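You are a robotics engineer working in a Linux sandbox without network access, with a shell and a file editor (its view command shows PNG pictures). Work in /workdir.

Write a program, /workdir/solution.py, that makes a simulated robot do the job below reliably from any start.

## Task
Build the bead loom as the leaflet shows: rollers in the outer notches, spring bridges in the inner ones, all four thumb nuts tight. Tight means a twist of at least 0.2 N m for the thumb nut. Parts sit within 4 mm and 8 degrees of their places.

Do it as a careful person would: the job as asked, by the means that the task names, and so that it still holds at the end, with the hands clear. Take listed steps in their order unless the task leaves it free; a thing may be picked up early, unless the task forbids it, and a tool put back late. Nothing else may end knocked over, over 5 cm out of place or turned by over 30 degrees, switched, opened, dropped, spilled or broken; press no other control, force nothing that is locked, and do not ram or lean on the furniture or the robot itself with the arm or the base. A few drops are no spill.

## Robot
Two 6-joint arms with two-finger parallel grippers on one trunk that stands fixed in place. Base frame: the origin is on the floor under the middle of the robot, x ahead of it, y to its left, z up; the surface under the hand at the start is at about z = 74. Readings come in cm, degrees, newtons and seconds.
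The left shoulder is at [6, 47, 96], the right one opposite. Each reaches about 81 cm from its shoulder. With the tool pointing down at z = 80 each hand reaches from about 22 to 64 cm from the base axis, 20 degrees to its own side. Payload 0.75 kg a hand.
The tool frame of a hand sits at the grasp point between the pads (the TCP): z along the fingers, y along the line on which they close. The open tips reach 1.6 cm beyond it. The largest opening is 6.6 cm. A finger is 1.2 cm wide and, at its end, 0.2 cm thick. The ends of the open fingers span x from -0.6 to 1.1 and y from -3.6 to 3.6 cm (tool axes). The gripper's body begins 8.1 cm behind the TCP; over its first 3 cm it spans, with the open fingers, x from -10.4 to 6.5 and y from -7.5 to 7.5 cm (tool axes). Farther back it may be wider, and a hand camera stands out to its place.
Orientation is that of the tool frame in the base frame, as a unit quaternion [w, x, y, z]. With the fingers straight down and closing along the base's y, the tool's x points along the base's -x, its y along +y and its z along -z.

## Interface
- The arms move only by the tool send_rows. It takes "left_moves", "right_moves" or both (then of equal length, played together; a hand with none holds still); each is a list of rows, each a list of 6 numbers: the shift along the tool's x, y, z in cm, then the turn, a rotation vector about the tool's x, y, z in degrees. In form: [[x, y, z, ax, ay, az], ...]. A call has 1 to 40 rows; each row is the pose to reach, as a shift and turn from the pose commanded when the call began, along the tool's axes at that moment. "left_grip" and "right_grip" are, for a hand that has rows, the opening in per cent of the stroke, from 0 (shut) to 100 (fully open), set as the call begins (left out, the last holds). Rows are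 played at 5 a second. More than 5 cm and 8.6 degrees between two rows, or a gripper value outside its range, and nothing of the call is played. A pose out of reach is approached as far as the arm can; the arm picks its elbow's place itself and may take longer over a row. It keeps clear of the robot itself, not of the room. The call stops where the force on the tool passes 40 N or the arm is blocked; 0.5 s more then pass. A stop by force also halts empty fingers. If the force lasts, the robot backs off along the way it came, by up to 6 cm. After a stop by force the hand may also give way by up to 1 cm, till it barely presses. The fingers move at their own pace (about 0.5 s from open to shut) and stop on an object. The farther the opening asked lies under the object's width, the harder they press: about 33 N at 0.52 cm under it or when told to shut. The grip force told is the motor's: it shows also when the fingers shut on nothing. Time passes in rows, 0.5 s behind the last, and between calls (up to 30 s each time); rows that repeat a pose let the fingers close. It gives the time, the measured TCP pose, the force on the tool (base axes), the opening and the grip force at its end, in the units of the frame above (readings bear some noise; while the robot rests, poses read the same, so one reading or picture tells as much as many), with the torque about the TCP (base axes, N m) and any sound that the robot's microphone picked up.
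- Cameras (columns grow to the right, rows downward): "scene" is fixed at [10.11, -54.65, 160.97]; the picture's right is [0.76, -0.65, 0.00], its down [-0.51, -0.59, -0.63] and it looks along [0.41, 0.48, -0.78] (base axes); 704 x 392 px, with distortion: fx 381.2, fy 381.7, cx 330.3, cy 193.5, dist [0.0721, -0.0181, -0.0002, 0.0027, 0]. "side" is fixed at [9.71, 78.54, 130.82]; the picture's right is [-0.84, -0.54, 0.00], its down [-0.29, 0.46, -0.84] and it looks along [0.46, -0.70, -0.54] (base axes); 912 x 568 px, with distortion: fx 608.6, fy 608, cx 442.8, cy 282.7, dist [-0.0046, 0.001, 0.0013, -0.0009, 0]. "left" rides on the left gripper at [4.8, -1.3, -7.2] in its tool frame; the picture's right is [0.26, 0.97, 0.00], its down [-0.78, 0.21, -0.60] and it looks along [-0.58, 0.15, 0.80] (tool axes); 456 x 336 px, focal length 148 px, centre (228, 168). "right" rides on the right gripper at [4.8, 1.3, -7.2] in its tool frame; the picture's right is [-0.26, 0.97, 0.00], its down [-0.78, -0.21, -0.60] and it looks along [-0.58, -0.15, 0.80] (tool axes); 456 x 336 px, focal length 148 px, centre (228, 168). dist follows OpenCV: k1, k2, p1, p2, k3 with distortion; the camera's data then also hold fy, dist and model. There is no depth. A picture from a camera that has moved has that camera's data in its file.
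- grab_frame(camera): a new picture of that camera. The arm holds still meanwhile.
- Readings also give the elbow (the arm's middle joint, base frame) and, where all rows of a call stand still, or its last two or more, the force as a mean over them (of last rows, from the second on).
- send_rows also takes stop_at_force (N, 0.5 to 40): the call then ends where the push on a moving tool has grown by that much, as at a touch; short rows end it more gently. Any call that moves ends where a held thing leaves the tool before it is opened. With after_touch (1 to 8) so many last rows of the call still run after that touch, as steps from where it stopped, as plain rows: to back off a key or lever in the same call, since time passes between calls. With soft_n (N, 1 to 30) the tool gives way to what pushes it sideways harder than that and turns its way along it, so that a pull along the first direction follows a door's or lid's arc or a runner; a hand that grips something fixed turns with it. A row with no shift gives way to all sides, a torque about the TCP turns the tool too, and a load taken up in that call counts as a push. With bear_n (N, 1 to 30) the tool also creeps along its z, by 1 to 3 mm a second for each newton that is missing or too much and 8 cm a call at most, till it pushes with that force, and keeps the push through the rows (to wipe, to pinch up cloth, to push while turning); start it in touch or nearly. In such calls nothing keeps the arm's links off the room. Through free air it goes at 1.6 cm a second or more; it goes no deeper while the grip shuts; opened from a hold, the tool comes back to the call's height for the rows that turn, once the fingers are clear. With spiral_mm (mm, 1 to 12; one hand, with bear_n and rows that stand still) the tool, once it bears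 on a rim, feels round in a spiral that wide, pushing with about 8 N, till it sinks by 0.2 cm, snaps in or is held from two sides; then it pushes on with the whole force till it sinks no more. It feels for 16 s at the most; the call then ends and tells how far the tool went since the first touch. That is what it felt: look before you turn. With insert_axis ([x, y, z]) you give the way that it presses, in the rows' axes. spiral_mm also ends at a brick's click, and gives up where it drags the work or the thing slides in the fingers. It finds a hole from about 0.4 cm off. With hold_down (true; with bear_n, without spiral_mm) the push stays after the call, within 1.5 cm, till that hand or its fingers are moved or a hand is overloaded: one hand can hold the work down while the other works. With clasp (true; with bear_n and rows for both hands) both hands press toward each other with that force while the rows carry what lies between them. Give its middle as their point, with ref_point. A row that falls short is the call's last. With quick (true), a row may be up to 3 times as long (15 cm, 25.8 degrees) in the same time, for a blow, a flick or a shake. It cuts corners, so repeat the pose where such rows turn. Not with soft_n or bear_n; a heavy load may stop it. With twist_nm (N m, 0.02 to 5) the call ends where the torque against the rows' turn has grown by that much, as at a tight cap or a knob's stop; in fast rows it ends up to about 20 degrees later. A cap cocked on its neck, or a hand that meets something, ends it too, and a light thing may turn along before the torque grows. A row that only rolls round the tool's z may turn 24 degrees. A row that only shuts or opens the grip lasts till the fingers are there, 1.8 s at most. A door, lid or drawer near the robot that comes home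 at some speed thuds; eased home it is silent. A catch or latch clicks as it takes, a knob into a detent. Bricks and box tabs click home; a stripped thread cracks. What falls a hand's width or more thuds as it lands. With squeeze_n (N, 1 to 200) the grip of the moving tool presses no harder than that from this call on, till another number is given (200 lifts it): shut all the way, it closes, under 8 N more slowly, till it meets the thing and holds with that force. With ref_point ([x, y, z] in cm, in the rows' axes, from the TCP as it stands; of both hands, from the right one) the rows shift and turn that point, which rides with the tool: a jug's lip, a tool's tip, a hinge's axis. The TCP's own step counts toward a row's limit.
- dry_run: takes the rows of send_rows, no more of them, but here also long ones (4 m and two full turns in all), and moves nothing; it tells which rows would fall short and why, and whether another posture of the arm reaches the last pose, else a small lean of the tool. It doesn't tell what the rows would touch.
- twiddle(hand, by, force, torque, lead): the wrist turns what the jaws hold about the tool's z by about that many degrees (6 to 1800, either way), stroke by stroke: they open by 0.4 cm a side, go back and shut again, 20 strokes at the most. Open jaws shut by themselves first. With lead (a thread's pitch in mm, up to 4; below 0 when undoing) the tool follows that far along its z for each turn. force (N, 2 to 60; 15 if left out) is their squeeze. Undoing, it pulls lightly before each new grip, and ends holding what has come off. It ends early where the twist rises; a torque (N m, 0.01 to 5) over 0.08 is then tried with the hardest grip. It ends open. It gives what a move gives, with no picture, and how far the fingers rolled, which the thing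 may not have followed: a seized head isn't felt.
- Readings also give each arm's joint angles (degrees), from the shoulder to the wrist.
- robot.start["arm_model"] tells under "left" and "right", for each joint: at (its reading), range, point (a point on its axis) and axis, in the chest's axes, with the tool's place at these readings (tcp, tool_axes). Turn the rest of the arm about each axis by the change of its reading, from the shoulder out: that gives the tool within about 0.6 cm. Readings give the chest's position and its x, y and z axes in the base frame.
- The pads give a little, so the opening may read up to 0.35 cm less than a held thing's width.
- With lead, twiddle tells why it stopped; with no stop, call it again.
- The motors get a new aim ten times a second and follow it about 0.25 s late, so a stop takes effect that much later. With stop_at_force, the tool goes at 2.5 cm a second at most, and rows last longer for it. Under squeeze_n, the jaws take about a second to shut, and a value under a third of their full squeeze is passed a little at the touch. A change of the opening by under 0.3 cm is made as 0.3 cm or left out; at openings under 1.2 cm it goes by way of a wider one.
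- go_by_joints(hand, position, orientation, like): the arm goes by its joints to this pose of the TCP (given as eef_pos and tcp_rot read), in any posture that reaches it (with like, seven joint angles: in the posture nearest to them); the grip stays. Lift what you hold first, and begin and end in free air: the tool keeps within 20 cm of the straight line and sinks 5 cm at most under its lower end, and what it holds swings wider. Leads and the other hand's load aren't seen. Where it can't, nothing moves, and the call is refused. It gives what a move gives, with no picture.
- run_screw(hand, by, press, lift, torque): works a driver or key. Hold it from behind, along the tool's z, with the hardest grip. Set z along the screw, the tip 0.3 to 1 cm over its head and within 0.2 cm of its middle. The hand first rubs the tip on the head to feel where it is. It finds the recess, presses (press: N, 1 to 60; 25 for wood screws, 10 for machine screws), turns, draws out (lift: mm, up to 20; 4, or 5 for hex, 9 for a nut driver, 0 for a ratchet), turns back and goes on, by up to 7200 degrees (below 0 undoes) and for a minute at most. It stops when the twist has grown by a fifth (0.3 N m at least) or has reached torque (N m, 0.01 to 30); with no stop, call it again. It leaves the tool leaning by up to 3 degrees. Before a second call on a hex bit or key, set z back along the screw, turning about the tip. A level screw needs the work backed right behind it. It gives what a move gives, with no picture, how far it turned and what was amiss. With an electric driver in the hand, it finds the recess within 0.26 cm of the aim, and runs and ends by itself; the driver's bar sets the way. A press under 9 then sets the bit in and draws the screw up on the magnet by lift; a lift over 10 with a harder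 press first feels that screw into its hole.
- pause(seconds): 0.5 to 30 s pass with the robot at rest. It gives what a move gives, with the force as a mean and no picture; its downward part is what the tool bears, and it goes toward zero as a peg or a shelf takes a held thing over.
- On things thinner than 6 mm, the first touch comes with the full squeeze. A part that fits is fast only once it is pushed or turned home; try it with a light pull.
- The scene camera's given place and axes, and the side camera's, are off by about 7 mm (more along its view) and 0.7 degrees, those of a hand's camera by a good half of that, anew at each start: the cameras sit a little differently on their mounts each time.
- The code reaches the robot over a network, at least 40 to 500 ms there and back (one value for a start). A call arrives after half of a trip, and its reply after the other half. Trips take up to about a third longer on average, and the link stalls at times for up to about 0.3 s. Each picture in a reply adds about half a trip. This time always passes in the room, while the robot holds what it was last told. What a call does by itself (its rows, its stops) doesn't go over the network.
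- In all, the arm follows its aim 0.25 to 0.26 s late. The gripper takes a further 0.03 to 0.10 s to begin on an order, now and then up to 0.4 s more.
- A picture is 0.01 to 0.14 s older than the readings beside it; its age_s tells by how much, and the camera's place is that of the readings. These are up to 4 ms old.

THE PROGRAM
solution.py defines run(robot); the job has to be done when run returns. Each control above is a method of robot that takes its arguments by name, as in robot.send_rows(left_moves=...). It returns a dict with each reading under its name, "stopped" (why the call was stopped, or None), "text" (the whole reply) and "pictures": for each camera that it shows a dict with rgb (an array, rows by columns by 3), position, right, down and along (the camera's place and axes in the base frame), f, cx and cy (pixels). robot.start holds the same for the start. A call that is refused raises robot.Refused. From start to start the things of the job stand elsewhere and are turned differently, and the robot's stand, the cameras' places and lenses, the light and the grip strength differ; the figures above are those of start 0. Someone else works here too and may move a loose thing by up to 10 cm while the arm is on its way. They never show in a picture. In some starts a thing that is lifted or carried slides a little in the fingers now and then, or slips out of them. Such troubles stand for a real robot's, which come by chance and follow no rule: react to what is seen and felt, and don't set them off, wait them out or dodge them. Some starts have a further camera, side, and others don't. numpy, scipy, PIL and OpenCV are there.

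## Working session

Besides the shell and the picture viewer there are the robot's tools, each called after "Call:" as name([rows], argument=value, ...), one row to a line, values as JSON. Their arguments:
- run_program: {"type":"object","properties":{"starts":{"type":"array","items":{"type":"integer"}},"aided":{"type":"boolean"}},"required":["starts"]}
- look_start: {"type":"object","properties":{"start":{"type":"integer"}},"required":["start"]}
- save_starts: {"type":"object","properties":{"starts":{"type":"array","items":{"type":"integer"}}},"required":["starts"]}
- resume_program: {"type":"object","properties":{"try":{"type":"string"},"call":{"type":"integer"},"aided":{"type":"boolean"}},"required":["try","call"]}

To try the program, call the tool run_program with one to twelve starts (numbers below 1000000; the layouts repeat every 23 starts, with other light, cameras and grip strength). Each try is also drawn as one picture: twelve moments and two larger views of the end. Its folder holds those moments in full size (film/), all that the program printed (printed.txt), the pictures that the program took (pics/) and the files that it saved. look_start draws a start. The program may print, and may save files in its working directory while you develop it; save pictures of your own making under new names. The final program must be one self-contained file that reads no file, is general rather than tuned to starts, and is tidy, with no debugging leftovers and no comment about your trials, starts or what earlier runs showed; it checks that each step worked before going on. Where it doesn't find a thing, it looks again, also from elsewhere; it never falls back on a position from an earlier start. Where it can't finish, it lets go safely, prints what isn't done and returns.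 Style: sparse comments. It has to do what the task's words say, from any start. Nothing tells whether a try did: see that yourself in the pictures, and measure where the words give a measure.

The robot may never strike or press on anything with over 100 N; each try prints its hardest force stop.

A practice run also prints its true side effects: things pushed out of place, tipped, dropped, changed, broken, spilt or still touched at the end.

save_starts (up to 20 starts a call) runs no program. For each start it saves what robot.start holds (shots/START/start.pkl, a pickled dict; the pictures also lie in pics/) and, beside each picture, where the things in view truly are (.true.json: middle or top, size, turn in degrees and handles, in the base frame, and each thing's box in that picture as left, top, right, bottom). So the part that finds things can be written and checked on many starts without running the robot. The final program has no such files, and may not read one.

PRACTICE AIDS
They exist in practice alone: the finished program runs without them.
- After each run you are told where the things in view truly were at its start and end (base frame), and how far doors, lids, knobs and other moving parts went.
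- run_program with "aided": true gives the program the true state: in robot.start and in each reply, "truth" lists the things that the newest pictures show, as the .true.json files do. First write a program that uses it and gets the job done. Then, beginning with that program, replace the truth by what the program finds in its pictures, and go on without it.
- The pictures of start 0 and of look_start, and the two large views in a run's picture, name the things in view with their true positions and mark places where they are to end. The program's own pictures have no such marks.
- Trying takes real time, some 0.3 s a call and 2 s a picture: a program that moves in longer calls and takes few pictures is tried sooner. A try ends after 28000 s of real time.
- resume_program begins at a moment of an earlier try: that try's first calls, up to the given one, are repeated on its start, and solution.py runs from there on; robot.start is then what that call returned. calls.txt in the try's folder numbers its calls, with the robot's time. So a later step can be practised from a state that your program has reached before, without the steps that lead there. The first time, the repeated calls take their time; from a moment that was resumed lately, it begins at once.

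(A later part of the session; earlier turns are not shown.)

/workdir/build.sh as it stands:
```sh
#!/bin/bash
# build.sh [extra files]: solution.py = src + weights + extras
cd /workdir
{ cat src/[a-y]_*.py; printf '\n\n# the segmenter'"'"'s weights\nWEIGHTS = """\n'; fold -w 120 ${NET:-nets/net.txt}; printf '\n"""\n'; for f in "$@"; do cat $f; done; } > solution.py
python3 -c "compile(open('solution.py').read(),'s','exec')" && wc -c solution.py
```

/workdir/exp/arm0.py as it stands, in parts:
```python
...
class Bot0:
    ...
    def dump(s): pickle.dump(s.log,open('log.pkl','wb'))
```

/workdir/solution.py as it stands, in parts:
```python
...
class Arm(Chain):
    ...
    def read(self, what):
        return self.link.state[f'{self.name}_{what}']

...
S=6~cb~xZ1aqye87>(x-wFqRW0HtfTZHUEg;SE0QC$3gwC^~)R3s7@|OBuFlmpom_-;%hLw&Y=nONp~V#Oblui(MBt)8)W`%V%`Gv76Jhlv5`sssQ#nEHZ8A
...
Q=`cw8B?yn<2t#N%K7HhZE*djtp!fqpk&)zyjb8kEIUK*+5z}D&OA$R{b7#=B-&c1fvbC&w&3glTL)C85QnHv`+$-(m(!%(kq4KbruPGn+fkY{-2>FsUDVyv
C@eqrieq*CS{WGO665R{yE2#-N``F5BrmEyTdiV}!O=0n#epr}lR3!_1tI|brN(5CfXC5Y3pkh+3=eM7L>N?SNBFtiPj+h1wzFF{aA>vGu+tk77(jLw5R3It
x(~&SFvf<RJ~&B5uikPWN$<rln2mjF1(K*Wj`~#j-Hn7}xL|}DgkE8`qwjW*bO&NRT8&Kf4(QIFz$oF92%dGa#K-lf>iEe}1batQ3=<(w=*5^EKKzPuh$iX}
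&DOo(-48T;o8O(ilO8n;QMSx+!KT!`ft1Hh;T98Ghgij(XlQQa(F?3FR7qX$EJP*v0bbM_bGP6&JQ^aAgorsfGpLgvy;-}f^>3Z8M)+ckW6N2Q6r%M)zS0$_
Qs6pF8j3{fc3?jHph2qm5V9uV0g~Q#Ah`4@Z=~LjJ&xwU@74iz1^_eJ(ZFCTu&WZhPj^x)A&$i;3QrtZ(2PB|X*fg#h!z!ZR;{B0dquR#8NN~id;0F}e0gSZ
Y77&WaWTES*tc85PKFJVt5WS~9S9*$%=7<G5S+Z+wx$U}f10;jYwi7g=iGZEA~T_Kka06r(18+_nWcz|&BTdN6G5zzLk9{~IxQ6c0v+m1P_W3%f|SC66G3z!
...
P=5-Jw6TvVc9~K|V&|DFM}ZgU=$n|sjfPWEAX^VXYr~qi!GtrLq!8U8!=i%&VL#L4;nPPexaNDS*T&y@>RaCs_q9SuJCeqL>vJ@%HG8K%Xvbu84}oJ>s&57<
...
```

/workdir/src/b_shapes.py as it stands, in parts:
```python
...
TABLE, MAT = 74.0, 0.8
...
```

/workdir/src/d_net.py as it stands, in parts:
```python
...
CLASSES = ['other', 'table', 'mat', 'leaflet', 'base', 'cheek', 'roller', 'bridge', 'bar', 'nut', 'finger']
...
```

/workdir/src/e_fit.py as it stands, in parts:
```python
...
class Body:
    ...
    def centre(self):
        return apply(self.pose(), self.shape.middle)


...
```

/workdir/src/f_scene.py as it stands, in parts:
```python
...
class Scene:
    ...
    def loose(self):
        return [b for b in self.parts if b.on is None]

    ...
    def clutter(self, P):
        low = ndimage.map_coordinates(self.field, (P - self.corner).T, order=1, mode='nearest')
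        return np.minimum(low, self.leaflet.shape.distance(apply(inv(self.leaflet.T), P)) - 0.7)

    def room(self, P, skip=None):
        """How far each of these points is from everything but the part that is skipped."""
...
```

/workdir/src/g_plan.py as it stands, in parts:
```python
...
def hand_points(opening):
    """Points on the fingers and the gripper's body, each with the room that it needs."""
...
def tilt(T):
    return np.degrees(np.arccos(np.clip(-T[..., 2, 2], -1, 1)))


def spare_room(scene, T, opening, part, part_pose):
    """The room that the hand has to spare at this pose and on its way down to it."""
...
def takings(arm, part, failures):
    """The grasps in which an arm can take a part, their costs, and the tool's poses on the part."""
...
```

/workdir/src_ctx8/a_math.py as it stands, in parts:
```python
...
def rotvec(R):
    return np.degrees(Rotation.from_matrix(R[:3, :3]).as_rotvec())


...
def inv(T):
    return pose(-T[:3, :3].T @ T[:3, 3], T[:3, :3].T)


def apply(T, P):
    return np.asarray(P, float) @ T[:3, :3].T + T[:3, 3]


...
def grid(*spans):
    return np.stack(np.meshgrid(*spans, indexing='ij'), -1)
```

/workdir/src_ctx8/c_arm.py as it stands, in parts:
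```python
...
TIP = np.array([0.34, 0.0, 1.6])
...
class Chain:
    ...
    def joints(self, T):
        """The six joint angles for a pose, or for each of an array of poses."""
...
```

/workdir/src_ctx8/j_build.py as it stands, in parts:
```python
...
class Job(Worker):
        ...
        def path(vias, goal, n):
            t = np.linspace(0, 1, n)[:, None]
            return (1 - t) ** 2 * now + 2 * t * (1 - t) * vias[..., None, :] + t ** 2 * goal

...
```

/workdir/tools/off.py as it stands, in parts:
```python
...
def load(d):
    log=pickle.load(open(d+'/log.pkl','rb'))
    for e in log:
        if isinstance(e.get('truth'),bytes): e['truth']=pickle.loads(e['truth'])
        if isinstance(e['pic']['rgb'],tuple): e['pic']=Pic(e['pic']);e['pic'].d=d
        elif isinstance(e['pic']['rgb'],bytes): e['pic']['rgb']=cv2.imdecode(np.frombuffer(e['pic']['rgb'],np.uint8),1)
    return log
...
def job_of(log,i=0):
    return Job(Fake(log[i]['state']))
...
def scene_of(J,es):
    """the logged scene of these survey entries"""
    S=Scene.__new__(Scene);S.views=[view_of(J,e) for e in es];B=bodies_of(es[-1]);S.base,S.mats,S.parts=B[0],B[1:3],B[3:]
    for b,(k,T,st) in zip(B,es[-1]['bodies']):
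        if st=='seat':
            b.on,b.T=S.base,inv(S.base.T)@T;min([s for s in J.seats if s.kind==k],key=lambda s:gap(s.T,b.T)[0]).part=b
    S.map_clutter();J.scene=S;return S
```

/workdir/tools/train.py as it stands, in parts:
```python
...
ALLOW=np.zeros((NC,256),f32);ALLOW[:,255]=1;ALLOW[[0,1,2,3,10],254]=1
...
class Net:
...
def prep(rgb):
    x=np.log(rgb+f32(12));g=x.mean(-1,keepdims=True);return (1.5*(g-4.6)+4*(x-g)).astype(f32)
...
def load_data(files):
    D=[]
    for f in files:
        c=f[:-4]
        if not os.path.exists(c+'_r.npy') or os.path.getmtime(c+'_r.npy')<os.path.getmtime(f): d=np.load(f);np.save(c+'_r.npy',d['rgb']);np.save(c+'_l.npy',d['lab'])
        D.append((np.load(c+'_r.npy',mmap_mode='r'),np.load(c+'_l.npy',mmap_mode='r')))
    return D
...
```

```bash
cd /workdir/tools; cat > t_why.py <<'E'
from off import *
log=load('../runs/'+sys.argv[1]);J=job_of(log);k=int(sys.argv[2]);es=[e for e in log if e.get('survey')][20*k:20*k+20];S=scene_of(J,es)
b=min(S.loose(),key=lambda b:np.linalg.norm(b.centre()[:2]-eval(sys.argv[3])));print(b.kind,b.centre(),'axes',b.T[:3,:3].T.round(2).tolist(),'mats',[(m.T[:2,3].round(1),rotvec(m.T)[2].round()) for m in S.mats])
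for a in J.arms:
    o,c,h=takings(a,b,[]);print(a.name,len(o))
    for j in np.argsort(c)[:int(os.environ.get('N',25))]:
        g=o[j];T=b.T@g.T;P,need=hand_points(g.opening);Q=apply(T,P);r=S.room(Q,b)-need;i=r.argmin()
        print('  cost %.0f gc %.0f w %.1f tilt %.0f bank %.2f spare %.2f'%(c[j],g.cost,g.width,tilt(T),T[2,1],spare_room(S,T,g.opening,b,b.T)),'worst',P[i].round(1),Q[i].round(1),'clutter %.1f'%S.clutter(Q[i][None])[0],a.joints(T).round())
c=b.centre();G=grid(np.arange(c[0]-14,c[0]+14,2),np.arange(c[1]+16,c[1]-17,-1),TABLE+np.arange(.5,12,1));h=(S.room(G.reshape(-1,3)).reshape(G.shape[:3])<.1).sum(2)
for x,r in list(zip(G[:,0,0,0],h))[::-1]: print('%5.1f'%x,''.join('%x'%v if v else '.' for v in r))
E
python3 t_why.py 018_start100 2 76,-35
```

```text
cheek [ 77.26 -33.64  74.82] axes [[0.96, 0.27, -0.02], [0.02, 0.0, 1.0], [0.27, -0.96, -0.0]] mats [(array([49., 35.]), np.float64(8.0)), (array([ 56. , -24.2]), np.float64(-2.0))]
left 0
right 43
  cost 23 gc 5 w 5.0 tilt 39 bank 0.00 spare -2.36 worst [ 3.  -5.5 -6.3] [ 71.3 -40.8  79.6] clutter -1.7 [ 10. -10.  28.   7.  34. -10.]
  cost 23 gc 5 w 5.0 tilt 39 bank 0.00 spare -2.66 worst [ 3.  -5.5 -6.3] [ 71.3 -40.8  79. ] clutter -2.0 [ 10.  -9.  28.   7.  33. -10.]
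  cost 28 gc 5 w 5.0 tilt 49 bank 0.00 spare -2.99 worst [ 3.  -7.5 -8.1] [ 71.1 -42.9  79.5] clutter -2.3 [ 10. -12.  37.  16.  17. -19.]
  cost 29 gc 5 w 5.0 tilt 49 bank 0.00 spare -3.47 worst [ 3.  -7.5 -8.1] [ 71.1 -42.9  78.9] clutter -2.8 [ 10. -11.  36.  16.  17. -20.]
  cost 30 gc 5 w 5.0 tilt 49 bank 0.00 spare -3.19 worst [ 3.  -7.5 -8.1] [ 69.9 -43.2  79.5] clutter -2.5 [  9. -15.  43.  20.  14. -24.]
  cost 30 gc 5 w 5.0 tilt 49 bank 0.00 spare -3.79 worst [ 3.  -7.5 -8.1] [ 69.9 -43.2  78.9] clutter -3.1 [  9. -14.  43.  21.  13. -25.]
  cost 32 gc 5 w 5.0 tilt 39 bank -0.00 spare -3.20 worst [-10.4   3.  -12. ] [ 61.2 -41.   79. ] clutter -2.5 [ 10. -11.  31.   7.  31. 169.]
  cost 33 gc 5 w 5.0 tilt 39 bank -0.00 spare -3.20 worst [-10.4   3.  -12. ] [ 61.1 -41.   78.4] clutter -2.5 [ 10. -11.  31.   7.  31. 169.]
  cost 35 gc 5 w 5.0 tilt 49 bank -0.00 spare -3.70 worst [-3.   7.5 -8.1] [ 69.5 -43.3  79. ] clutter -3.0 [  9. -15.  45.  23.  12. 153.]
  cost 35 gc 5 w 5.0 tilt 49 bank -0.00 spare -4.30 worst [-3.   7.5 -8.1] [ 69.5 -43.3  78.4] clutter -3.6 [  9. -14.  45.  24.  12. 153.]
  cost 35 gc 5 w 5.0 tilt 49 bank -0.00 spare -4.06 worst [-3.   7.5 -8.1] [ 70.6 -43.   78.4] clutter -3.4 [  9. -12.  39.  18.  15. 158.]
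  cost 35 gc 5 w 5.0 tilt 49 bank -0.00 spare -3.54 worst [-3.   7.5 -8.1] [ 70.6 -43.   79. ] clutter -2.8 [  9. -12.  39.  18.  15. 159.]
  cost 36 gc 17 w 5.0 tilt 40 bank -0.16 spare -1.49 worst [ 3.  -5.7 -4.5] [ 71.5 -39.5  79. ] clutter -1.0 [ 14. -10.  28. -20.  34.  15.]
  cost 36 gc 17 w 5.0 tilt 40 bank -0.16 spare -1.54 worst [ 3.  -5.7 -6.3] [ 70.3 -39.4  79.8] clutter -0.9 [ 14.  -9.  27. -20.  34.  15.]
  cost 40 gc 17 w 5.0 tilt 50 bank 0.14 spare -3.98 worst [ 3.  -5.7 -6.3] [ 72.1 -42.3  77.4] clutter -3.3 [  5. -12.  38.  50.  26. -55.]
  cost 40 gc 17 w 5.0 tilt 50 bank 0.14 spare -4.25 worst [ 3.  -6.  -8.1] [ 71.1 -43.3  77.9] clutter -3.6 [  5. -11.  37.  51.  26. -55.]
  cost 41 gc 17 w 5.0 tilt 50 bank -0.14 spare -2.33 worst [ 3.  -7.5 -8.1] [ 69.5 -41.1  80.4] clutter -1.6 [ 14. -11.  36. -35.  19.  32.]
  cost 41 gc 17 w 5.0 tilt 50 bank -0.14 spare -2.93 worst [ 3.  -7.5 -8.1] [ 69.5 -41.1  79.8] clutter -2.2 [ 14. -10.  36. -35.  19.  33.]
  cost 42 gc 17 w 5.0 tilt 50 bank 0.14 spare -3.39 worst [ 3.  -5.7 -6.3] [ 73.3 -42.   77.4] clutter -2.7 [  5.  -8.  30.  45.  29. -48.]
  cost 42 gc 17 w 5.0 tilt 40 bank -0.16 spare -4.43 worst [-10.4   3.  -12. ] [ 62.5 -43.5  78.3] clutter -3.7 [  5.  -7.  24.  29.  41. 149.]
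  cost 42 gc 17 w 5.0 tilt 50 bank 0.14 spare -3.81 worst [ 3.  -5.7 -6.3] [ 73.3 -42.   76.8] clutter -3.2 [  5.  -7.  29.  45.  29. -49.]
  cost 42 gc 17 w 5.0 tilt 50 bank -0.14 spare -5.29 worst [-10.4   3.  -12. ] [ 62.2 -43.6  74.8] clutter -4.6 [  5. -12.  39.  54.  25. 121.]
  cost 42 gc 17 w 5.0 tilt 50 bank -0.14 spare -5.30 worst [-10.4   3.  -12. ] [ 62.2 -43.6  75.4] clutter -4.6 [  5. -12.  40.  53.  25. 122.]
  cost 42 gc 17 w 5.0 tilt 40 bank -0.16 spare -5.03 worst [-10.4   3.  -12. ] [ 62.4 -43.5  77.7] clutter -4.3 [  5.  -7.  24.  29.  40. 148.]
  cost 42 gc 17 w 5.0 tilt 50 bank -0.14 spare -2.30 worst [ 3.  -7.5 -8.1] [ 68.4 -41.4  80.4] clutter -1.6 [ 14. -14.  43. -41.  16.  39.]
 89.3 .................................
 87.3 .................................
 85.3 .................................
 83.3 .............................11.1
 81.3 .................2......222222222
 79.3 .............2222......3333333333
 77.3 ..............22222...44555555555
 75.3 ..............22222..666666666666
 73.3 ...............2.....777777777777
 71.3 .....................888888888888
 69.3 .....................888888888888
 67.3 111111111111111111...888888888888
 65.3 111111111111111111...888888888888
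 63.3 111111111111111111...888888888888
```

```bash
cd /workdir/tools; cat barstat.py; cat ../nets/label.log; grep -n "take.*bar" ../runs/018_start114/dev.txt | head; awk '/take .* bar/{f=1} f{print} /TROUBLE the bar/{exit}' ../runs/018_start114/dev.txt | cut -c1-150 | tail -45
```

```text
from off import *
import re
for d in sorted(glob.glob('../runs/01[678]_*')):
    if not os.path.exists(d+'/log.pkl'): continue
    log=load(d);groups=[];prev=False
    for e in log:
        h=[(k,T) for k,T,s in e.get('bodies') or [] if s=='held' and k=='bar']
        if h and not prev: groups.append([])
        prev=bool(h)
        if h: groups[-1].append((e,h[0][1]))
    for G in groups:
        out=[]
        for e,T in G:
            B=e['bodies'][0][1];c=apply(inv(B)@T,[0,0,.55])
            if c[2]>8.6 or abs(abs(c[0])-10)>1: continue
            tr=e['truth'];t=min([t for t in tr if t['name']=='clamp bar'],key=lambda t:np.linalg.norm(T[:3,3]-t['centre']));H=inv(B)@e['tool'];tip=apply(H,TIP);s=np.sign(c[0])
            out.append((t['centre'][2]-81.0,t['tilt'],s*(tip[0]-c[0]),tip[2]-c[2]+.55,s*H[0,0],np.degrees(-s*H[0,2]),e['n']))
        if out:
            o=np.array(out);print(d[8:],int(o[0,6]),'cam','roller' if o[0,4]>0 else 'bridge','tipx %.2f tipz %.2f lean %.0f'%tuple(o[0,[2,3,5]]),' '.join('%.1f/%d'%tuple(r[:2]) for r in o[:8]))
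119:[441 773s] take right bar tilt 1 cost 6 w 1.8 q [ 17. -47.  94.   0.  42. -73.]
133:[473 829s] take left bar tilt 10 cost 0 w 1.8 q [-36. -33.  65. -11.  53.  68.]
148:[509 887s] take right bar tilt 51 cost 18.77710469255213 w 1.8 q [ 46.  -6.  26.  45.  31. -69.]
154:[528 920s] take right bar tilt 1 cost 0 w 1.8 q [ 18. -47.  94.  -1.  45.  48.]
171:[602 1049s] take right bar tilt 1 cost 6 w 1.8 q [ 12. -41.  81.  -1.  49.  85.]
200:[700 1211s] take right bar tilt 1 cost 0 w 1.8 q [ 20. -51. 102.  -1.  39.  -9.]
223:[802 1374s] take right bar tilt 1 cost 0 w 1.8 q [ 20. -50.  99.  -1.  41. -10.]
[520 904s]   held [-0.06  0.02  0.35 -1.15  0.37  1.27] support [37. 48.] fill 0.45 open 1.68
[524 911s] checkpoint
[528 920s] inspect bar [ 44.54 -34.1   75.43] up [-0.01 -0.02  1.  ] moved [  0.11 179.05] fix [ 0.    0.   -0.16 -0.04 -0.01  0.02]
[528 920s] take right bar tilt 1 cost 0 w 1.8 q [ 18. -47.  94.  -1.  45.  48.]
[535 927s]   held [-0.07  0.01  0.21  0.46 -0.24  0.27] support [69. 85.] fill 0.99 open 1.74
[537 933s]     misfit [-0.34 -0.19  3.8   0.14 -0.13 -0.44] F [0.6, -0.1, 1.4]
[544 940s]     misfit [-0.07  0.08  2.32  0.11  0.21 -0.06] F [-3.2, -2.2, 12.5]
[545 942s]     misfit [-0.11  0.07  2.25  0.36  0.29 -0.05] F [-3.2, -3.4, 17.3]
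[546 947s]   > send_rows {'bear_n': 6, 'spiral_mm': 4} | the right tool went since the first touch: [-0.02, -0.07, -2.33] / stopped in row 2 (right ha
[547 947s]     misfit [-0.02  0.03 -0.07 -0.09  0.07 -0.15] F [-2.6, -1.5, 5.0]
[548 948s]     misfit [-0.01  0.04 -0.09 -0.09  0.07 -0.14] F [-1.3, -2.6, 20.5]
[549 948s]   held [ 0.01 -0.02 -0.08 -0.44 -0.94 -0.23] support [66. 81.] fill 0.90 open 1.74
[549 948s]     misfit [-0.02  0.04  0.01 -0.49  1.02  0.07] F [-1.3, -2.6, 20.5]
[555 957s]    seen bar [-0.02  0.01  0.02  0.58  0.34 -0.11] 0.90 [69. 85.]
[555 957s] SEATED bar [10.  -4.8] truth (array([-0.06, -0.05, -0.02]), 0.0, 0)
[555 957s] checkpoint
[555 957s] TROUBLE no loose bar is in sight
[598 1028s] survey 16 base [ 33.24 -13.64 -88.69] stretch 54.8 front 25.0 [[33.3, -13.7, -88.0]] [-2.   0.5 -0.4  5.  -1.1 -1.1] [ 0.8  0.  -0.2 -2.3 
[598 1028s] checkpoint
[602 1049s] inspect bar [ 51.4  -37.63  75.27] up [0.02 0.01 1.  ] moved [  0.03 179.71] fix [-0.13 -0.02 -0.03 -0.42 -0.33 -0.2 ]
[602 1049s] take right bar tilt 1 cost 6 w 1.8 q [ 12. -41.  81.  -1.  49.  85.]
[609 1056s]   held [ 0.01 -0.02 -0.07  0.17  0.05 -0.34] support [91. 99.] fill 1.00 open 1.74
[611 1064s]     misfit [ 0.05 -0.02  3.82 -0.24  0.15  0.04] F [0.3, 0.3, 1.1]
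[615 1069s]     misfit [-0.07  0.09  2.27  0.13  0.11 -0.05] F [-1.3, -0.5, 9.3]
[616 1070s]     misfit [-0.07  0.1   2.24  0.13  0.11 -0.21] F [-3.4, -2.3, 13.8]
[617 1076s]   > send_rows {'bear_n': 6, 'spiral_mm': 4} | the right tool went since the first touch: [0.01, -0.03, -1.93] / stopped in row 2 (right ha
[618 1076s]     misfit [-0.02  0.06  0.35 -0.2  -0.23 -0.5 ] F [-1.0, -1.0, 6.4]
[619 1078s]     misfit [-0.02  0.09  0.32  0.13  0.08 -0.17] F [-4.4, -3.4, 20.8]
[620 1078s]     misfit [-0.03  0.05  0.33  0.22 -0.04 -0.23] F [-4.4, -3.4, 20.8]
[622 1082s]     misfit [-0.07  0.05  0.28  0.13  0.21  0.26] F [-4.6, -4.8, 19.4]
[623 1082s]     misfit [-0.04  0.06  0.28  0.2   0.29  0.2 ] F [-4.6, -4.8, 19.4]
[625 1084s]     misfit [ 0.04 -0.02  0.74 -0.03  0.23  0.33] F [1.7, 1.1, -3.7]
[627 1087s]     misfit [-0.04  0.05  0.28 -0.08  0.07  3.02] F [-0.1, -1.2, 5.7]
[628 1089s]     misfit [-0.04  0.08  0.27 -0.04  0.08  0.02] F [-3.9, -3.5, 16.7]
[629 1089s]     misfit [-0.04  0.07  0.28 -0.08  0.06 -0.01] F [-3.9, -3.5, 16.7]
[631 1094s]     misfit [-0.04  0.07  0.28  0.25  0.22 -0.16] F [-5.1, -5.0, 17.9]
[632 1094s]     misfit [-0.04  0.07  0.29  0.22  0.16 -0.04] F [-5.1, -5.0, 17.9]
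[634 1096s]   held [ 0.02  0.01 -0.07  0.25  0.55  0.54] support [71. 86.] fill 0.93 open 1.74
[634 1096s]     misfit [-0.02  0.06  0.77  0.1  -0.7  -0.64] F [-0.5, 0.3, -3.7]
[638 1100s]     misfit [-0.05  0.1   0.32  0.11  0.32  2.81] F [-2.6, -2.4, 9.4]
[639 1102s]     misfit [-0.05  0.13  0.3   0.38  0.07  0.29] F [-4.8, -3.1, 19.5]
[640 1102s]     misfit [-0.03  0.06  0.36  0.44  0.04  0.27] F [-4.8, -3.1, 19.5]
[642 1106s]     misfit [-0.04  0.07  0.35  0.27  0.37  0.27] F [-6.4, -5.0, 21.5]
[643 1106s]     misfit [-0.03  0.06  0.35  0.25  0.42  0.14] F [-6.4, -5.0, 21.5]
[645 1108s] TROUBLE the bar does not sit down
```

```bash
cd /workdir/tools; cat > bartq.py <<'E'
from off import *
for d in sorted(glob.glob('../runs/01[678]_*')):
    if not os.path.exists(d+'/log.pkl'): continue
    log=load(d);last=-99
    for e in log:
        h=[(k,T) for k,T,s in e.get('bodies') or [] if s=='held' and k=='bar']
        if not h: continue
        T=h[0][1];B=e['bodies'][0][1];c=apply(inv(B)@T,[0,0,.55])
        if c[2]>7.9 or abs(abs(c[0])-10)>1: continue
        tr=e['truth'];t=min([t for t in tr if t['name']=='clamp bar'],key=lambda t:np.linalg.norm(T[:3,3]-t['centre']));H=inv(B)@e['tool'];tip=apply(H,TIP);s=np.sign(c);s[2]=1
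        ck=min([t for t in tr if t['name']=='loom cheek'],key=lambda t:np.linalg.norm(T[:3,3]-t['centre']))
        F=B[:3,:3].T@e['state'][e['cam']+'_wrist_force'];M=B[:3,:3].T@e['state'][e['cam']+'_wrist_torque']*100
        if F[2]<10 or e['n']-last<8: continue
        last=e['n'];M=M+np.cross(H[:3,3]-(c-.55*Z),F)
        at=np.array([-M[1],M[0]])/F[2]*s[:2]
        print('%.1f'%(t['centre'][2]-81.0),'tilt',t['tilt'],d[8:],e['n'],'F',(F*s).round(),'at',at.round(1),'rel',((B[:3,:3].T@(np.array(t['centre'])-ck['centre']))*s).round(1),(t['yaw']-ck['yaw']+90)%180-90,'cheek z %.1f'%ck['centre'][2],ck['tilt'],'tipz %.2f'%(tip[2]-c[2]+.55),'tipx %.2f'%((tip[0]-c[0])*s[0]),'cam','roller' if s[0]*H[0,0]>0 else 'bridge')
E
python3 bartq.py | sort -n | cut -c1-170
```

```text
0.0 tilt 0 016_start58 573 F [ 2.  0. 10.] at [0.5 1.2] rel [0.  0.  2.8] -2.0 cheek z 78.2 0 tipz 0.40 tipx 0.02 cam roller
0.0 tilt 0 017_start79 663 F [ 3.  2. 10.] at [-0.7  0.4] rel [-0.  -0.   2.8] 1.0 cheek z 78.2 0 tipz 0.43 tipx -0.07 cam roller
0.0 tilt 0 017_start83 417 F [ 3. -2. 15.] at [ 0.9 -0.1] rel [ 0.  -0.   2.8] 0.0 cheek z 78.2 0 tipz 0.50 tipx -0.19 cam roller
0.0 tilt 0 017_start83 447 F [ 2.  3. 12.] at [-0.3 -0.2] rel [0.  0.  2.8] 1.0 cheek z 78.2 0 tipz 0.40 tipx 0.10 cam roller
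0.0 tilt 0 018_start101 521 F [-1.  2. 12.] at [ 1.8 -0.7] rel [ 0.  -0.   2.8] 0.0 cheek z 78.2 0 tipz 0.60 tipx -0.06 cam roller
0.0 tilt 0 018_start114 549 F [ 3.  1. 20.] at [0.4 0.6] rel [0.  0.  2.8] -1.0 cheek z 78.2 0 tipz 0.36 tipx 0.06 cam roller
0.0 tilt 0 018_start99 800 F [ 3. -1. 12.] at [ 0.5 -0.4] rel [-0.   0.1  2.8] -1.0 cheek z 78.2 0 tipz 0.64 tipx -0.08 cam roller
0.0 tilt 1 018_start92 584 F [ 4.  4. 16.] at [1.7 0.3] rel [-0.   0.1  2.8] 1.0 cheek z 78.2 1 tipz 0.11 tipx 0.04 cam roller
0.1 tilt 0 017_start83 522 F [ 1.  0. 11.] at [ 0.8 -1.5] rel [-0.   0.1  2.9] 1.0 cheek z 78.2 0 tipz 0.14 tipx 0.01 cam roller
0.1 tilt 0 018_start101 399 F [ 5.  2. 10.] at [-0.1 -1. ] rel [0.  0.  2.8] 1.0 cheek z 78.3 0 tipz 0.26 tipx -0.02 cam roller
0.1 tilt 0 018_start114 822 F [ 3. -4. 12.] at [-1.3  0.3] rel [-0.  -0.1  2.9] 1.0 cheek z 78.2 0 tipz 0.23 tipx 0.13 cam bridge
0.1 tilt 1 016_start55 482 F [ 1. -1. 10.] at [ 0.6 -1.1] rel [0.  0.  2.9] 0.0 cheek z 78.2 0 tipz 0.74 tipx -0.17 cam roller
0.1 tilt 1 017_start75 725 F [ 3.  4. 11.] at [ 2.2 -0.2] rel [0.  0.  2.8] -1.0 cheek z 78.3 1 tipz 0.21 tipx 0.25 cam roller
0.1 tilt 1 018_start102 497 F [ 2.  1. 14.] at [1.2 1.5] rel [-0.1  0.   2.9] -2.0 cheek z 78.2 0 tipz 0.38 tipx 0.00 cam roller
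0.1 tilt 1 018_start112 354 F [11.  7. 17.] at [-1.5 -1.8] rel [0.1 0.  2.9] 0.0 cheek z 78.2 1 tipz 0.38 tipx 0.34 cam roller
0.1 tilt 1 018_start112 506 F [ 1. -1. 13.] at [ 1.1 -1.9] rel [0.  0.1 2.9] -3.0 cheek z 78.2 0 tipz 0.32 tipx 0.22 cam bridge
0.1 tilt 1 018_start92 479 F [-0.  1. 13.] at [ 0.8 -2.5] rel [-0.  -0.   2.9] -2.0 cheek z 78.2 0 tipz 0.07 tipx 0.26 cam bridge
0.4 tilt 0 017_start75 646 F [ 2. -4. 13.] at [ 0.7 -0.5] rel [-0.1  0.   3.2] 1.0 cheek z 78.2 0 tipz 0.52 tipx -0.04 cam roller
0.4 tilt 0 018_start103 668 F [ 0.  1. 12.] at [ 0.6 -1.5] rel [0.  0.  3.2] 0.0 cheek z 78.2 0 tipz 0.37 tipx -0.13 cam roller
0.4 tilt 0 018_start114 640 F [ 3. -5. 19.] at [ 0.5 -0.6] rel [-0.1  0.   3.2] 0.0 cheek z 78.2 0 tipz 0.31 tipx 0.03 cam roller
0.4 tilt 0 018_start99 760 F [ 2. -2. 15.] at [ 0.3 -1. ] rel [0.  0.1 3.2] 1.0 cheek z 78.2 0 tipz 0.61 tipx 0.01 cam roller
0.4 tilt 1 017_start75 633 F [ 3. -4. 16.] at [ 0.4 -0.8] rel [0.  0.1 3.2] 0.0 cheek z 78.2 0 tipz 0.52 tipx -0.04 cam roller
0.4 tilt 1 017_start83 379 F [ 5.  3. 11.] at [-0.1 -0.2] rel [0.  0.1 3.2] 0.0 cheek z 78.2 0 tipz 0.46 tipx 0.04 cam roller
0.4 tilt 1 018_start114 620 F [ 3. -4. 21.] at [ 0.4 -0.6] rel [ 0.  -0.   3.2] -1.0 cheek z 78.2 0 tipz 0.37 tipx 0.05 cam roller
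0.4 tilt 1 018_start114 629 F [ 3. -4. 17.] at [ 0.1 -0.8] rel [ 0.  -0.   3.2] -1.0 cheek z 78.2 0 tipz 0.37 tipx 0.05 cam roller
0.4 tilt 1 018_start92 443 F [ 7.  4. 14.] at [-0.7 -0.9] rel [-0.1  0.   3.2] 0.0 cheek z 78.2 0 tipz 0.39 tipx 0.16 cam roller
0.4 tilt 2 016_start59 391 F [ 0. -1. 11.] at [ 0.8 -1.8] rel [-0.1  0.   3.2] 0.0 cheek z 78.2 0 tipz 0.75 tipx -0.07 cam roller
0.5 tilt 0 018_start92 504 F [ 4. -4. 10.] at [-1.2  1.1] rel [-0.   0.1  3.3] 0.0 cheek z 78.2 0 tipz 0.37 tipx 0.12 cam bridge
0.5 tilt 3 018_start92 490 F [ 1. -2. 12.] at [ 1.2 -1.8] rel [ 0.1 -0.   3.3] 1.0 cheek z 78.2 0 tipz 0.36 tipx 0.11 cam bridge
```

```bash
cd /workdir; python3 - <<'E'
import re,glob,collections
import numpy as np
H=collections.defaultdict(list)
for f in sorted(glob.glob('runs/01[5678]_*/dev.txt')):
    kind=None
    for l in open(f):
        m=re.search(r'take \w+ (\w+)',l)
        if m: kind=m[1]
        m=re.search(r'\[(\d+) .*misfit \[(.*?)\] F \[(.*?)\]',l)
        if m:
            e=[float(x) for x in m[2].split()];F=eval(m[3])
            if F[2]>8: H[kind].append((round(e[2],1),f[5:-8],m[1]))
for k in H:
    print(k,sorted(collections.Counter(h for h,_,_ in H[k]).items()))
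print([h for h in H['cheek'] if 1<h[0]<7])
E
grep -h "stopped" runs/01[678]*/dev.txt | grep -v "twist_nm\|spiral" | cut -c1-250 | head; grep -h spiral runs/018*/dev.txt | sed 's/.*touch: //' | cut -c1-200 | sed 's/[-0-9.]\+/#/g' | sort | uniq -c; cat nets/label.log
```

```text
cheek [(-0.1, 12), (0.0, 33), (0.1, 17), (0.2, 4), (0.3, 15), (0.4, 23), (0.5, 6), (0.6, 2), (1.0, 3), (1.1, 1), (1.2, 3), (1.4, 2), (2.6, 1), (2.7, 1), (3.6, 1), (3.7, 1), (6.8, 1), (7.2, 4), (7.3, 5), (7.4, 4), (7.5, 4)]
bar [(-0.2, 1), (-0.1, 13), (-0.0, 30), (0.1, 14), (0.2, 7), (0.3, 29), (0.4, 37), (0.5, 26), (0.6, 2), (0.7, 2), (0.8, 7), (0.9, 1), (1.0, 3), (1.1, 2), (1.2, 1), (1.3, 1), (1.5, 1), (1.6, 1), (1.7, 1), (2.2, 10), (2.3, 8), (2.4, 15), (2.5, 8)]
nut [(0.3, 1), (0.4, 1), (0.5, 5), (0.6, 16), (0.7, 17), (0.8, 10), (0.9, 6), (1.0, 3), (1.1, 9), (1.2, 6), (1.3, 10), (1.4, 20), (1.5, 6), (1.6, 10), (1.7, 2), (1.8, 3), (2.0, 4), (2.1, 1), (2.2, 1)]
roller [(-0.1, 7), (-0.0, 14), (0.4, 2), (0.5, 4), (0.7, 1), (0.8, 2), (0.9, 2), (1.0, 1), (1.1, 1)]
bridge [(-0.2, 2), (-0.1, 2), (-0.0, 2), (0.3, 1), (0.4, 7), (0.5, 1), (0.6, 1), (0.7, 10), (0.8, 5), (0.9, 1)]
[(3.7, '015_start6', '299'), (2.7, '015_start6', '300'), (3.6, '017_start75', '231'), (1.2, '017_start79', '293'), (1.2, '017_start79', '294'), (1.1, '017_start79', '306'), (1.4, '017_start79', '313'), (1.4, '017_start79', '314'), (1.2, '017_start79', '316'), (6.8, '018_start99', '273'), (2.6, '018_start99', '280')]
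[55 140s]   > send_rows {} | stopped in row 16 (right hand): the held thing left the tool; the commanded pose is now the measured one
[326 736s]   > send_rows {} | stopped in row 4 (right hand): the held thing left the tool; the commanded pose is now the measured one
[55 129s]   > send_rows {} | stopped in row 34 (left hand): the held thing left the tool; the commanded pose is now the measured one
[367 585s]   > send_rows {} | stopped in row 2 (left hand): the held thing left the tool; the commanded pose is now the measured one
[375 652s]   > send_rows {} | heard: thud / stopped in row 6 (right hand): the held thing left the tool; the commanded pose is now the measured one
[481 901s]   > send_rows {} | stopped in row 2 (right hand): the held thing left the tool; the commanded pose is now the measured one
[712 1282s]   > send_rows {} | heard: thud / stopped in row 21 (right hand): the held thing left the tool; the commanded pose is now the measured one
[55 128s]   > send_rows {} | stopped in row 37 (right hand): the held thing left the tool; the commanded pose is now the measured one
[55 126s]   > send_rows {} | stopped in row 21 (right hand): the held thing left the tool; the commanded pose is now the measured one
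[55 122s]   > send_rows {} | stopped in row 12 (left hand): the held thing left the tool; the commanded pose is now the measured one
      8 [#, #, #] / stopped in row # (left hand): it sank and bears again, or is held from two sides; the commanded pose is now the measured one
     15 [#, #, #] / stopped in row # (right hand): it sank and bears again, or is held from two sides; the commanded pose is now the measured one
../runs/017_start76 290 201 [('bridge', 40, 16, 76, 0.82), ('mp bar', 56, 12, 75, 0.55), ('bridge', 53, -22, 76, 0.8)]
```

```bash
cd /workdir; cp -r src src_ctx9; sed -n 612,622p runs/018_start114/calls.txt | cut -c1-150; cat > exp/e9.py <<'E'
import numpy as np
from scipy.spatial.transform import Rotation
np.set_printoptions(precision=2,suppress=True)
def run(robot):
    r=robot.start;q=r['right_tcp_rot'];R=Rotation.from_quat([*q[1:],q[0]]).as_matrix();p0=np.array(r['right_eef_pos']);B=Rotation.from_euler('z',-88.7,degrees=True).as_matrix();cur=np.zeros(3)
    def show(tag,r): print(tag,'at',B.T@(r['right_eef_pos']-p0),'F',B.T@r['right_wrist_force'],'M',B.T@r['right_wrist_torque'],r['stopped'] or '');return r['right_eef_pos'][2]-p0[2]
    def to(*d):
        s=R.T@B@(np.array(d)-cur);cur[:]=d
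        return show(d,robot.send_rows(right_moves=[[*map(float,s*t),0,0,0] for t in (.5,1)]))
    def truth():
        for t in robot.grab_frame(camera='right').get('truth',[]):
            if np.linalg.norm(np.array(t['centre'])-p0)<7: print(t['name'],t['centre'],t['yaw'],t['tilt'])
    show('start',r)
    if MODE=='y':
        truth()
        for d in [(0,.25),(0,.5),(0,.75),(0,0),(0,-.25),(0,-.5),(0,-.75),(0,0),(.25,0),(.5,0),(.75,0),(0,0),(-.25,0),(-.5,0),(-.75,0),(0,0)]:
            if to(*d,-.3)<-.2: break
        truth()
    if MODE=='x':
        for d in [(-.25,0),(-.5,0),(-.75,0),(0,0),(.25,0),(.5,0),(.75,0),(0,0)]:
            if to(*d,-.3)<-.2: break
    if MODE=='s':
        for mm in (4,8): show('spiral',robot.send_rows(right_moves=[[0]*6]*2,bear_n=6,spiral_mm=mm))
    if MODE=='o':
        show('open',robot.send_rows(right_moves=[[0]*6]*2,right_grip=42));truth();to(0,0,2);truth()
E
(echo "MODE='y'"; cat exp/e9.py) > solution.py
```

```text
612 1065.5 s send_rows
613 1065.6 s grab_frame
614 1066.7 s send_rows
615 1068.7 s send_rows
616 1070.4 s send_rows
617 1075.5 s send_rows
618 1075.5 s grab_frame
619 1077.7 s send_rows
620 1077.7 s grab_frame
621 1080.5 s send_rows
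622 1082.3 s send_rows
```

Call:
resume_program(try="018_start114", call=618, aided=true)

```text
start 114: the program ran to its end; ended at 1080 s after 6 calls; force stops 0; side effects: loom bar2 is still touched; picture: runs/019_start114/film.png
truly, at the start (base frame, cm): loom base middle [43.9, -4.2, 78.4], turned -9.0 degrees; warp roller middle [44.5, 25.0, 75.9], turned -90.0 degrees; spring bridge middle [54.6, 30.6, 74.6], turned -81.0 degrees; loom cheek middle [66.6, 24.3, 76.7], turned -157.0 degrees; clamp bar middle [51.3, 12.3, 75.3], turned -90.0 degrees; loom cheek middle [57.0, 22.7, 77.5], turned -90.0 degrees; clamp bar middle [46.6, 13.9, 75.3], turned -97.0 degrees; warp roller middle [39.8, -52.2, 75.6], turned 16.0 degrees; spring bridge middle [40.1, -36.1, 76.3], turned -179.0 degrees; loom cheek middle [57.0, -35.3, 77.5], turned -90.0 degrees; clamp bar middle [51.6, -37.6, 75.3], turned -72.0 degrees; loom cheek middle [58.5, -46.4, 77.5], turned 53.0 degrees; clamp bar middle [45.8, -35.3, 75.3], turned -90.0 degrees; thumb nut middle [29.7, 9.7, 74.7], turned -71.0 degrees; thumb nut middle [41.9, 13.5, 75.5], turned -155.0 degrees; thumb nut middle [35.9, -30.9, 75.0], turned 101.0 degrees
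truly, at the end (base frame, cm): loom base middle [33.3, -13.7, 78.4], turned -88.0 degrees; warp roller middle [33.0, -1.8, 80.0], turned -88.0 degrees; spring bridge middle [33.0, -5.5, 81.1], turned -88.0 degrees; loom cheek middle [38.5, -23.5, 78.2], turned -88.0 degrees; clamp bar middle [28.9, -23.8, 81.0], turned 92.0 degrees; loom cheek middle [28.9, -23.8, 78.2], turned 92.0 degrees; clamp bar middle [37.8, -3.6, 81.0], turned -89.0 degrees; warp roller middle [33.7, -25.5, 80.0], turned 92.0 degrees; spring bridge middle [33.7, -21.7, 81.1], turned 92.0 degrees; loom cheek middle [37.8, -3.5, 78.2], turned -88.0 degrees; clamp bar middle [38.5, -23.5, 81.2], turned 91.0 degrees; loom cheek middle [28.2, -3.8, 78.2], turned 92.0 degrees; clamp bar middle [28.2, -3.8, 81.0], turned -88.0 degrees; thumb nut middle [29.7, 9.7, 74.7], turned -71.0 degrees; thumb nut middle [41.9, 13.5, 75.5], turned -155.0 degrees; thumb nut middle [35.9, -30.9, 75.0], turned 101.0 degrees
start at [0. 0. 0.] F [ 0.76 -1.72  6.3 ] M [ 0.04 -0.03  0.06] 
loom cheek [38.4, -23.5, 78.2] -88.0 0
warp roller [33.6, -25.5, 80.0] 92.0 15
spring bridge [33.7, -21.7, 81.1] 91.0 0
clamp bar [38.4, -23.5, 81.4] 91.0 1
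(0, 0.25, -0.3) at [0. 0. 0.] F [ 2.57 -5.96  5.1 ] M [ 0.05 -0.03  0.02] 
(0, 0.5, -0.3) at [-0.01  0.01  0.  ] F [ 6.02 -8.04  5.4 ] M [ 0.04 -0.    0.01] 
(0, 0.75, -0.3) at [-0.02  0.05 -0.01] F [  6.82 -12.26  10.8 ] M [ 0.01 -0.05 -0.05] 
(0, 0, -0.3) at [ 0.    0.05 -0.26] F [-1.9   0.04  1.2 ] M [-0.14 -0.09  0.01] 
loom cheek [38.5, -23.5, 78.2] -88.0 0
warp roller [33.7, -25.5, 80.0] 92.0 15
spring bridge [33.7, -21.7, 81.1] 92.0 0
clamp bar [38.5, -23.5, 81.2] 91.0 1
```

```bash
cd /workdir; cat nets/label.log | cut -c1-60; python3 - <<'E'
s=open('exp/e9.py').read()
s+='''    if isinstance(MODE,list):
        for d in MODE:
            if to(*d)<-.2: break
'''
open('exp/e9.py','w').write(s)
E
(echo "MODE=[(0,-.25,-.3),(0,-.5,-.3),(0,-.75,-.3),(0,0,-.3),(.25,0,-.3),(.5,0,-.3),(0,0,-.3),(-.25,0,-.3),(-.5,0,-.3),(0,0,-.3)]"; cat exp/e9.py) > solution.py
```

```text
../runs/017_start76 290 201 [('bridge', 40, 16, 76, 0.82), (
../runs/017_start75 352 266 [('roller', 31, 38, 75, 0.65), (
../runs/017_start77 270 98 [('roller', 44, 41, 76, 0.74)]
../runs/017_start79 309 253 []
../runs/017_start83 323 258 [('mb nut', 53, 48, 75, 0.72), (
../runs/018_start100 211 79 [(' cheek', 66, 40, 77, 0.82), (
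../runs/018_start101 244 238 [('roller', 53, 35, 76, 0.74), 
../runs/018_start102 263 250 []
../runs/018_start103 571 266 [('mp bar', 54, -11, 75, 0.84),
../runs/018_start104 247 244 [('mp bar', 49, -19, 75, 0.89),
../runs/018_start112 280 256 [('mp bar', 31, 26, 75, 0.81), 
```

Call:
resume_program(try="018_start114", call=618, aided=true)

```text
start 114: the program ran to its end; ended at 1085 s after 10 calls; force stops 0; side effects: loom bar2 is still touched; picture: runs/020_start114/film.png
truly, at the start (base frame, cm): loom base middle [43.9, -4.2, 78.4], turned -9.0 degrees; warp roller middle [44.5, 25.0, 75.9], turned -90.0 degrees; spring bridge middle [54.6, 30.6, 74.6], turned -81.0 degrees; loom cheek middle [66.6, 24.3, 76.7], turned -157.0 degrees; clamp bar middle [51.3, 12.3, 75.3], turned -90.0 degrees; loom cheek middle [57.0, 22.7, 77.5], turned -90.0 degrees; clamp bar middle [46.6, 13.9, 75.3], turned -97.0 degrees; warp roller middle [39.8, -52.2, 75.6], turned 16.0 degrees; spring bridge middle [40.1, -36.1, 76.3], turned -179.0 degrees; loom cheek middle [57.0, -35.3, 77.5], turned -90.0 degrees; clamp bar middle [51.6, -37.6, 75.3], turned -72.0 degrees; loom cheek middle [58.5, -46.4, 77.5], turned 53.0 degrees; clamp bar middle [45.8, -35.3, 75.3], turned -90.0 degrees; thumb nut middle [29.7, 9.7, 74.7], turned -71.0 degrees; thumb nut middle [41.9, 13.5, 75.5], turned -155.0 degrees; thumb nut middle [35.9, -30.9, 75.0], turned 101.0 degrees
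truly, at the end (base frame, cm): loom base middle [33.3, -13.7, 78.4], turned -88.0 degrees; warp roller middle [33.0, -1.8, 80.0], turned -88.0 degrees; spring bridge middle [33.0, -5.5, 81.1], turned -88.0 degrees; loom cheek middle [38.4, -23.5, 78.2], turned -88.0 degrees; clamp bar middle [28.8, -23.8, 81.0], turned 92.0 degrees; loom cheek middle [28.8, -23.8, 78.2], turned 92.0 degrees; clamp bar middle [37.8, -3.6, 81.0], turned -89.0 degrees; warp roller middle [33.6, -25.5, 80.0], turned 91.0 degrees; spring bridge middle [33.6, -21.8, 81.1], turned 91.0 degrees; loom cheek middle [37.8, -3.5, 78.2], turned -88.0 degrees; clamp bar middle [38.4, -23.5, 81.3], turned 91.0 degrees; loom cheek middle [28.2, -3.8, 78.2], turned 92.0 degrees; clamp bar middle [28.2, -3.8, 81.0], turned -88.0 degrees; thumb nut middle [29.7, 9.7, 74.7], turned -71.0 degrees; thumb nut middle [41.9, 13.5, 75.5], turned -155.0 degrees; thumb nut middle [35.9, -30.9, 75.0], turned 101.0 degrees
start at [0. 0. 0.] F [ 0.18 -1.    6.4 ] M [ 0.06 -0.05  0.05] 
(0, -0.25, -0.3) at [0. 0. 0.] F [0.73 1.18 8.3 ] M [-0.12 -0.16 -0.01] 
(0, -0.5, -0.3) at [ 0.01 -0.01  0.01] F [-1.86  1.74  7.7 ] M [-0.15 -0.12  0.02] 
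(0, -0.75, -0.3) at [ 0.02 -0.02  0.01] F [-2.97  5.77  6.2 ] M [-0.09 -0.09  0.05] 
(0, 0, -0.3) at [ 0.07 -0.1  -0.09] F [ 1.85 -2.34  0.5 ] M [0.12 0.06 0.  ] 
(0.25, 0, -0.3) at [ 0.14 -0.13 -0.07] F [ 1.03 -3.02  0.4 ] M [0.1  0.04 0.01] 
(0.5, 0, -0.3) at [ 0.15 -0.13 -0.07] F [-1.   -0.08 -0.5 ] M [-0.01 -0.02  0.  ] 
(0, 0, -0.3) at [ 0.1  -0.09 -0.18] F [ 4.11 -4.19 -0.9 ] M [0.1  0.08 0.02] 
(-0.25, 0, -0.3) at [-0.   -0.03 -0.12] F [ 3.53 -3.18  0.2 ] M [0.09 0.08 0.  ] 
(-0.5, 0, -0.3) at [-0.   -0.03 -0.1 ] F [ 4.23 -3.   -0.4 ] M [0.06 0.08 0.02] 
(0, 0, -0.3) at [-0.   -0.02 -0.1 ] F [0.11 0.3  0.8 ] M [-0.07 -0.06 -0.04]
```

```bash
cd /workdir; (echo "MODE='s'"; cat exp/e9.py) > solution.py
```

```text
(no output)
```

Call:
resume_program(try="018_start114", call=618, aided=true)

```text
start 114: the program ran to its end; ended at 1109 s after 2 calls; force stops 0; side effects: loom bar2 is still touched; picture: runs/021_start114/film.png
truly, at the start (base frame, cm): loom base middle [43.9, -4.2, 78.4], turned -9.0 degrees; warp roller middle [44.5, 25.0, 75.9], turned -90.0 degrees; spring bridge middle [54.6, 30.6, 74.6], turned -81.0 degrees; loom cheek middle [66.6, 24.3, 76.7], turned -157.0 degrees; clamp bar middle [51.3, 12.3, 75.3], turned -90.0 degrees; loom cheek middle [57.0, 22.7, 77.5], turned -90.0 degrees; clamp bar middle [46.6, 13.9, 75.3], turned -97.0 degrees; warp roller middle [39.8, -52.2, 75.6], turned 16.0 degrees; spring bridge middle [40.1, -36.1, 76.3], turned -179.0 degrees; loom cheek middle [57.0, -35.3, 77.5], turned -90.0 degrees; clamp bar middle [51.6, -37.6, 75.3], turned -72.0 degrees; loom cheek middle [58.5, -46.4, 77.5], turned 53.0 degrees; clamp bar middle [45.8, -35.3, 75.3], turned -90.0 degrees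; thumb nut middle [29.7, 9.7, 74.7], turned -71.0 degrees; thumb nut middle [41.9, 13.5, 75.5], turned -155.0 degrees; thumb nut middle [35.9, -30.9, 75.0], turned 101.0 degrees
truly, at the end (base frame, cm): loom base middle [33.2, -13.8, 78.4], turned -89.0 degrees; warp roller middle [33.1, -1.9, 80.0], turned -89.0 degrees; spring bridge middle [33.0, -5.6, 81.1], turned -89.0 degrees; loom cheek middle [38.1, -23.7, 78.2], turned -89.0 degrees; clamp bar middle [28.6, -23.8, 81.0], turned 91.0 degrees; loom cheek middle [28.6, -23.8, 78.2], turned 91.0 degrees; clamp bar middle [37.8, -3.8, 81.0], turned -89.0 degrees; warp roller middle [33.4, -25.6, 80.0], turned 91.0 degrees; spring bridge middle [33.4, -21.9, 81.1], turned 91.0 degrees; loom cheek middle [37.8, -3.7, 78.2], turned -89.0 degrees; clamp bar middle [38.1, -23.7, 81.0], turned 90.0 degrees; loom cheek middle [28.2, -3.9, 78.2], turned 91.0 degrees; clamp bar middle [28.2, -3.8, 81.0], turned -89.0 degrees; thumb nut middle [29.7, 9.7, 74.7], turned -71.0 degrees; thumb nut middle [41.9, 13.5, 75.5], turned -155.0 degrees; thumb nut middle [35.9, -30.9, 75.0], turned 101.0 degrees
start at [0. 0. 0.] F [ 0.18 -1.    6.4 ] M [ 0.06 -0.05  0.05] 
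spiral at [ 0.09 -0.08 -0.44] F [-0.87  1.32  6.5 ] M [-0.19 -0.22 -0.05] 
spiral at [ 0.19 -0.36 -0.47] F [ 1.11 -3.93  9.7 ] M [-0.16 -0.24 -0.04]
```

```bash
cd /workdir; ./build.sh exp/dev.py; cd tools; cat > mine.py <<'E'
"""mine.py net.pkl: lists the net's misses and inventions -> data/hard.pkl"""
from train import *
from multiprocessing import Pool
def job(f):
    P=pickle.load(open(sys.argv[1],'rb'));(R,L),=load_data([f]);out=[];tot=np.zeros((NC,3))
    for i in range(len(R)):
        p=Net(P).run(prep(np.pad(R[i],[(0,0),(0,8),(0,0)],'edge'))[None])[0,:,:456];lab=np.array(L[i]);am=p.argmax(-1)
        for c in range(5,10):
            m=(lab==c).astype(np.uint8);n,cc,st,cen=cv2.connectedComponentsWithStats(m)
            for k in range(1,n):
                if st[k,4]>=30:
                    q=p[...,c][cc==k].mean();tot[c,0]+=1;tot[c,1]+=q<.5
                    if q<.62: out.append((f,i,*cen[k],c,st[k,4],1-q,0))
            n,cc,st,cen=cv2.connectedComponentsWithStats(((am==c)&(cv2.dilate(m,np.ones((5,5)))==0)&(ALLOW[c][lab]==0)).astype(np.uint8))
            for k in range(1,n):
                if st[k,4]>=25: out.append((f,i,*cen[k],c,st[k,4],p[...,c][cc==k].mean(),1));tot[c,2]+=1
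    print(os.path.basename(f),len(R),' '.join('%d/%d+%d'%tuple(tot[c,[1,0,2]]) for c in range(5,10)),flush=True);return out
if __name__=='__main__':
    fs=sorted(f for f in glob.glob('/workdir/data/*.npz') if len(sys.argv)<3 or any(a in f for a in sys.argv[2:]))
    with Pool(2) as p: H=sum(p.map(job,fs,1),[])
    pickle.dump(H,open('/workdir/data/hard.pkl','wb'));print(len(H),CLASSES[5:10])
E
while pgrep -f label2.py >/dev/null; do sleep 5; done; tail -4 ../nets/label.log | cut -c1-300
```

```text
300713 solution.py
../runs/018_start114 335 282 [('mp bar', 52, -38, 75, 0.91)]
../runs/018_start95 275 146 [('roller', 32, -46, 76, 0.77), ('bridge', 47, 0, 76, 0.77)]
../runs/018_start92 341 265 [('mp bar', 56, -38, 75, 0.72), ('mp bar', 55, -32, 75, 0.88), (' cheek', 78, 37, 77, 0.69), (' cheek', 54, 45, 79, 0.28)]
../runs/018_start99 330 251 [(' cheek', 39, 5, 87, 0.59), ('roller', 54, 24, 76, 0.6), (' cheek', 42, 33, 78, 0.41), (' cheek', 42, 33, 80, 0.17), ('bridge', 40, 16, 76, 0.73)]
```

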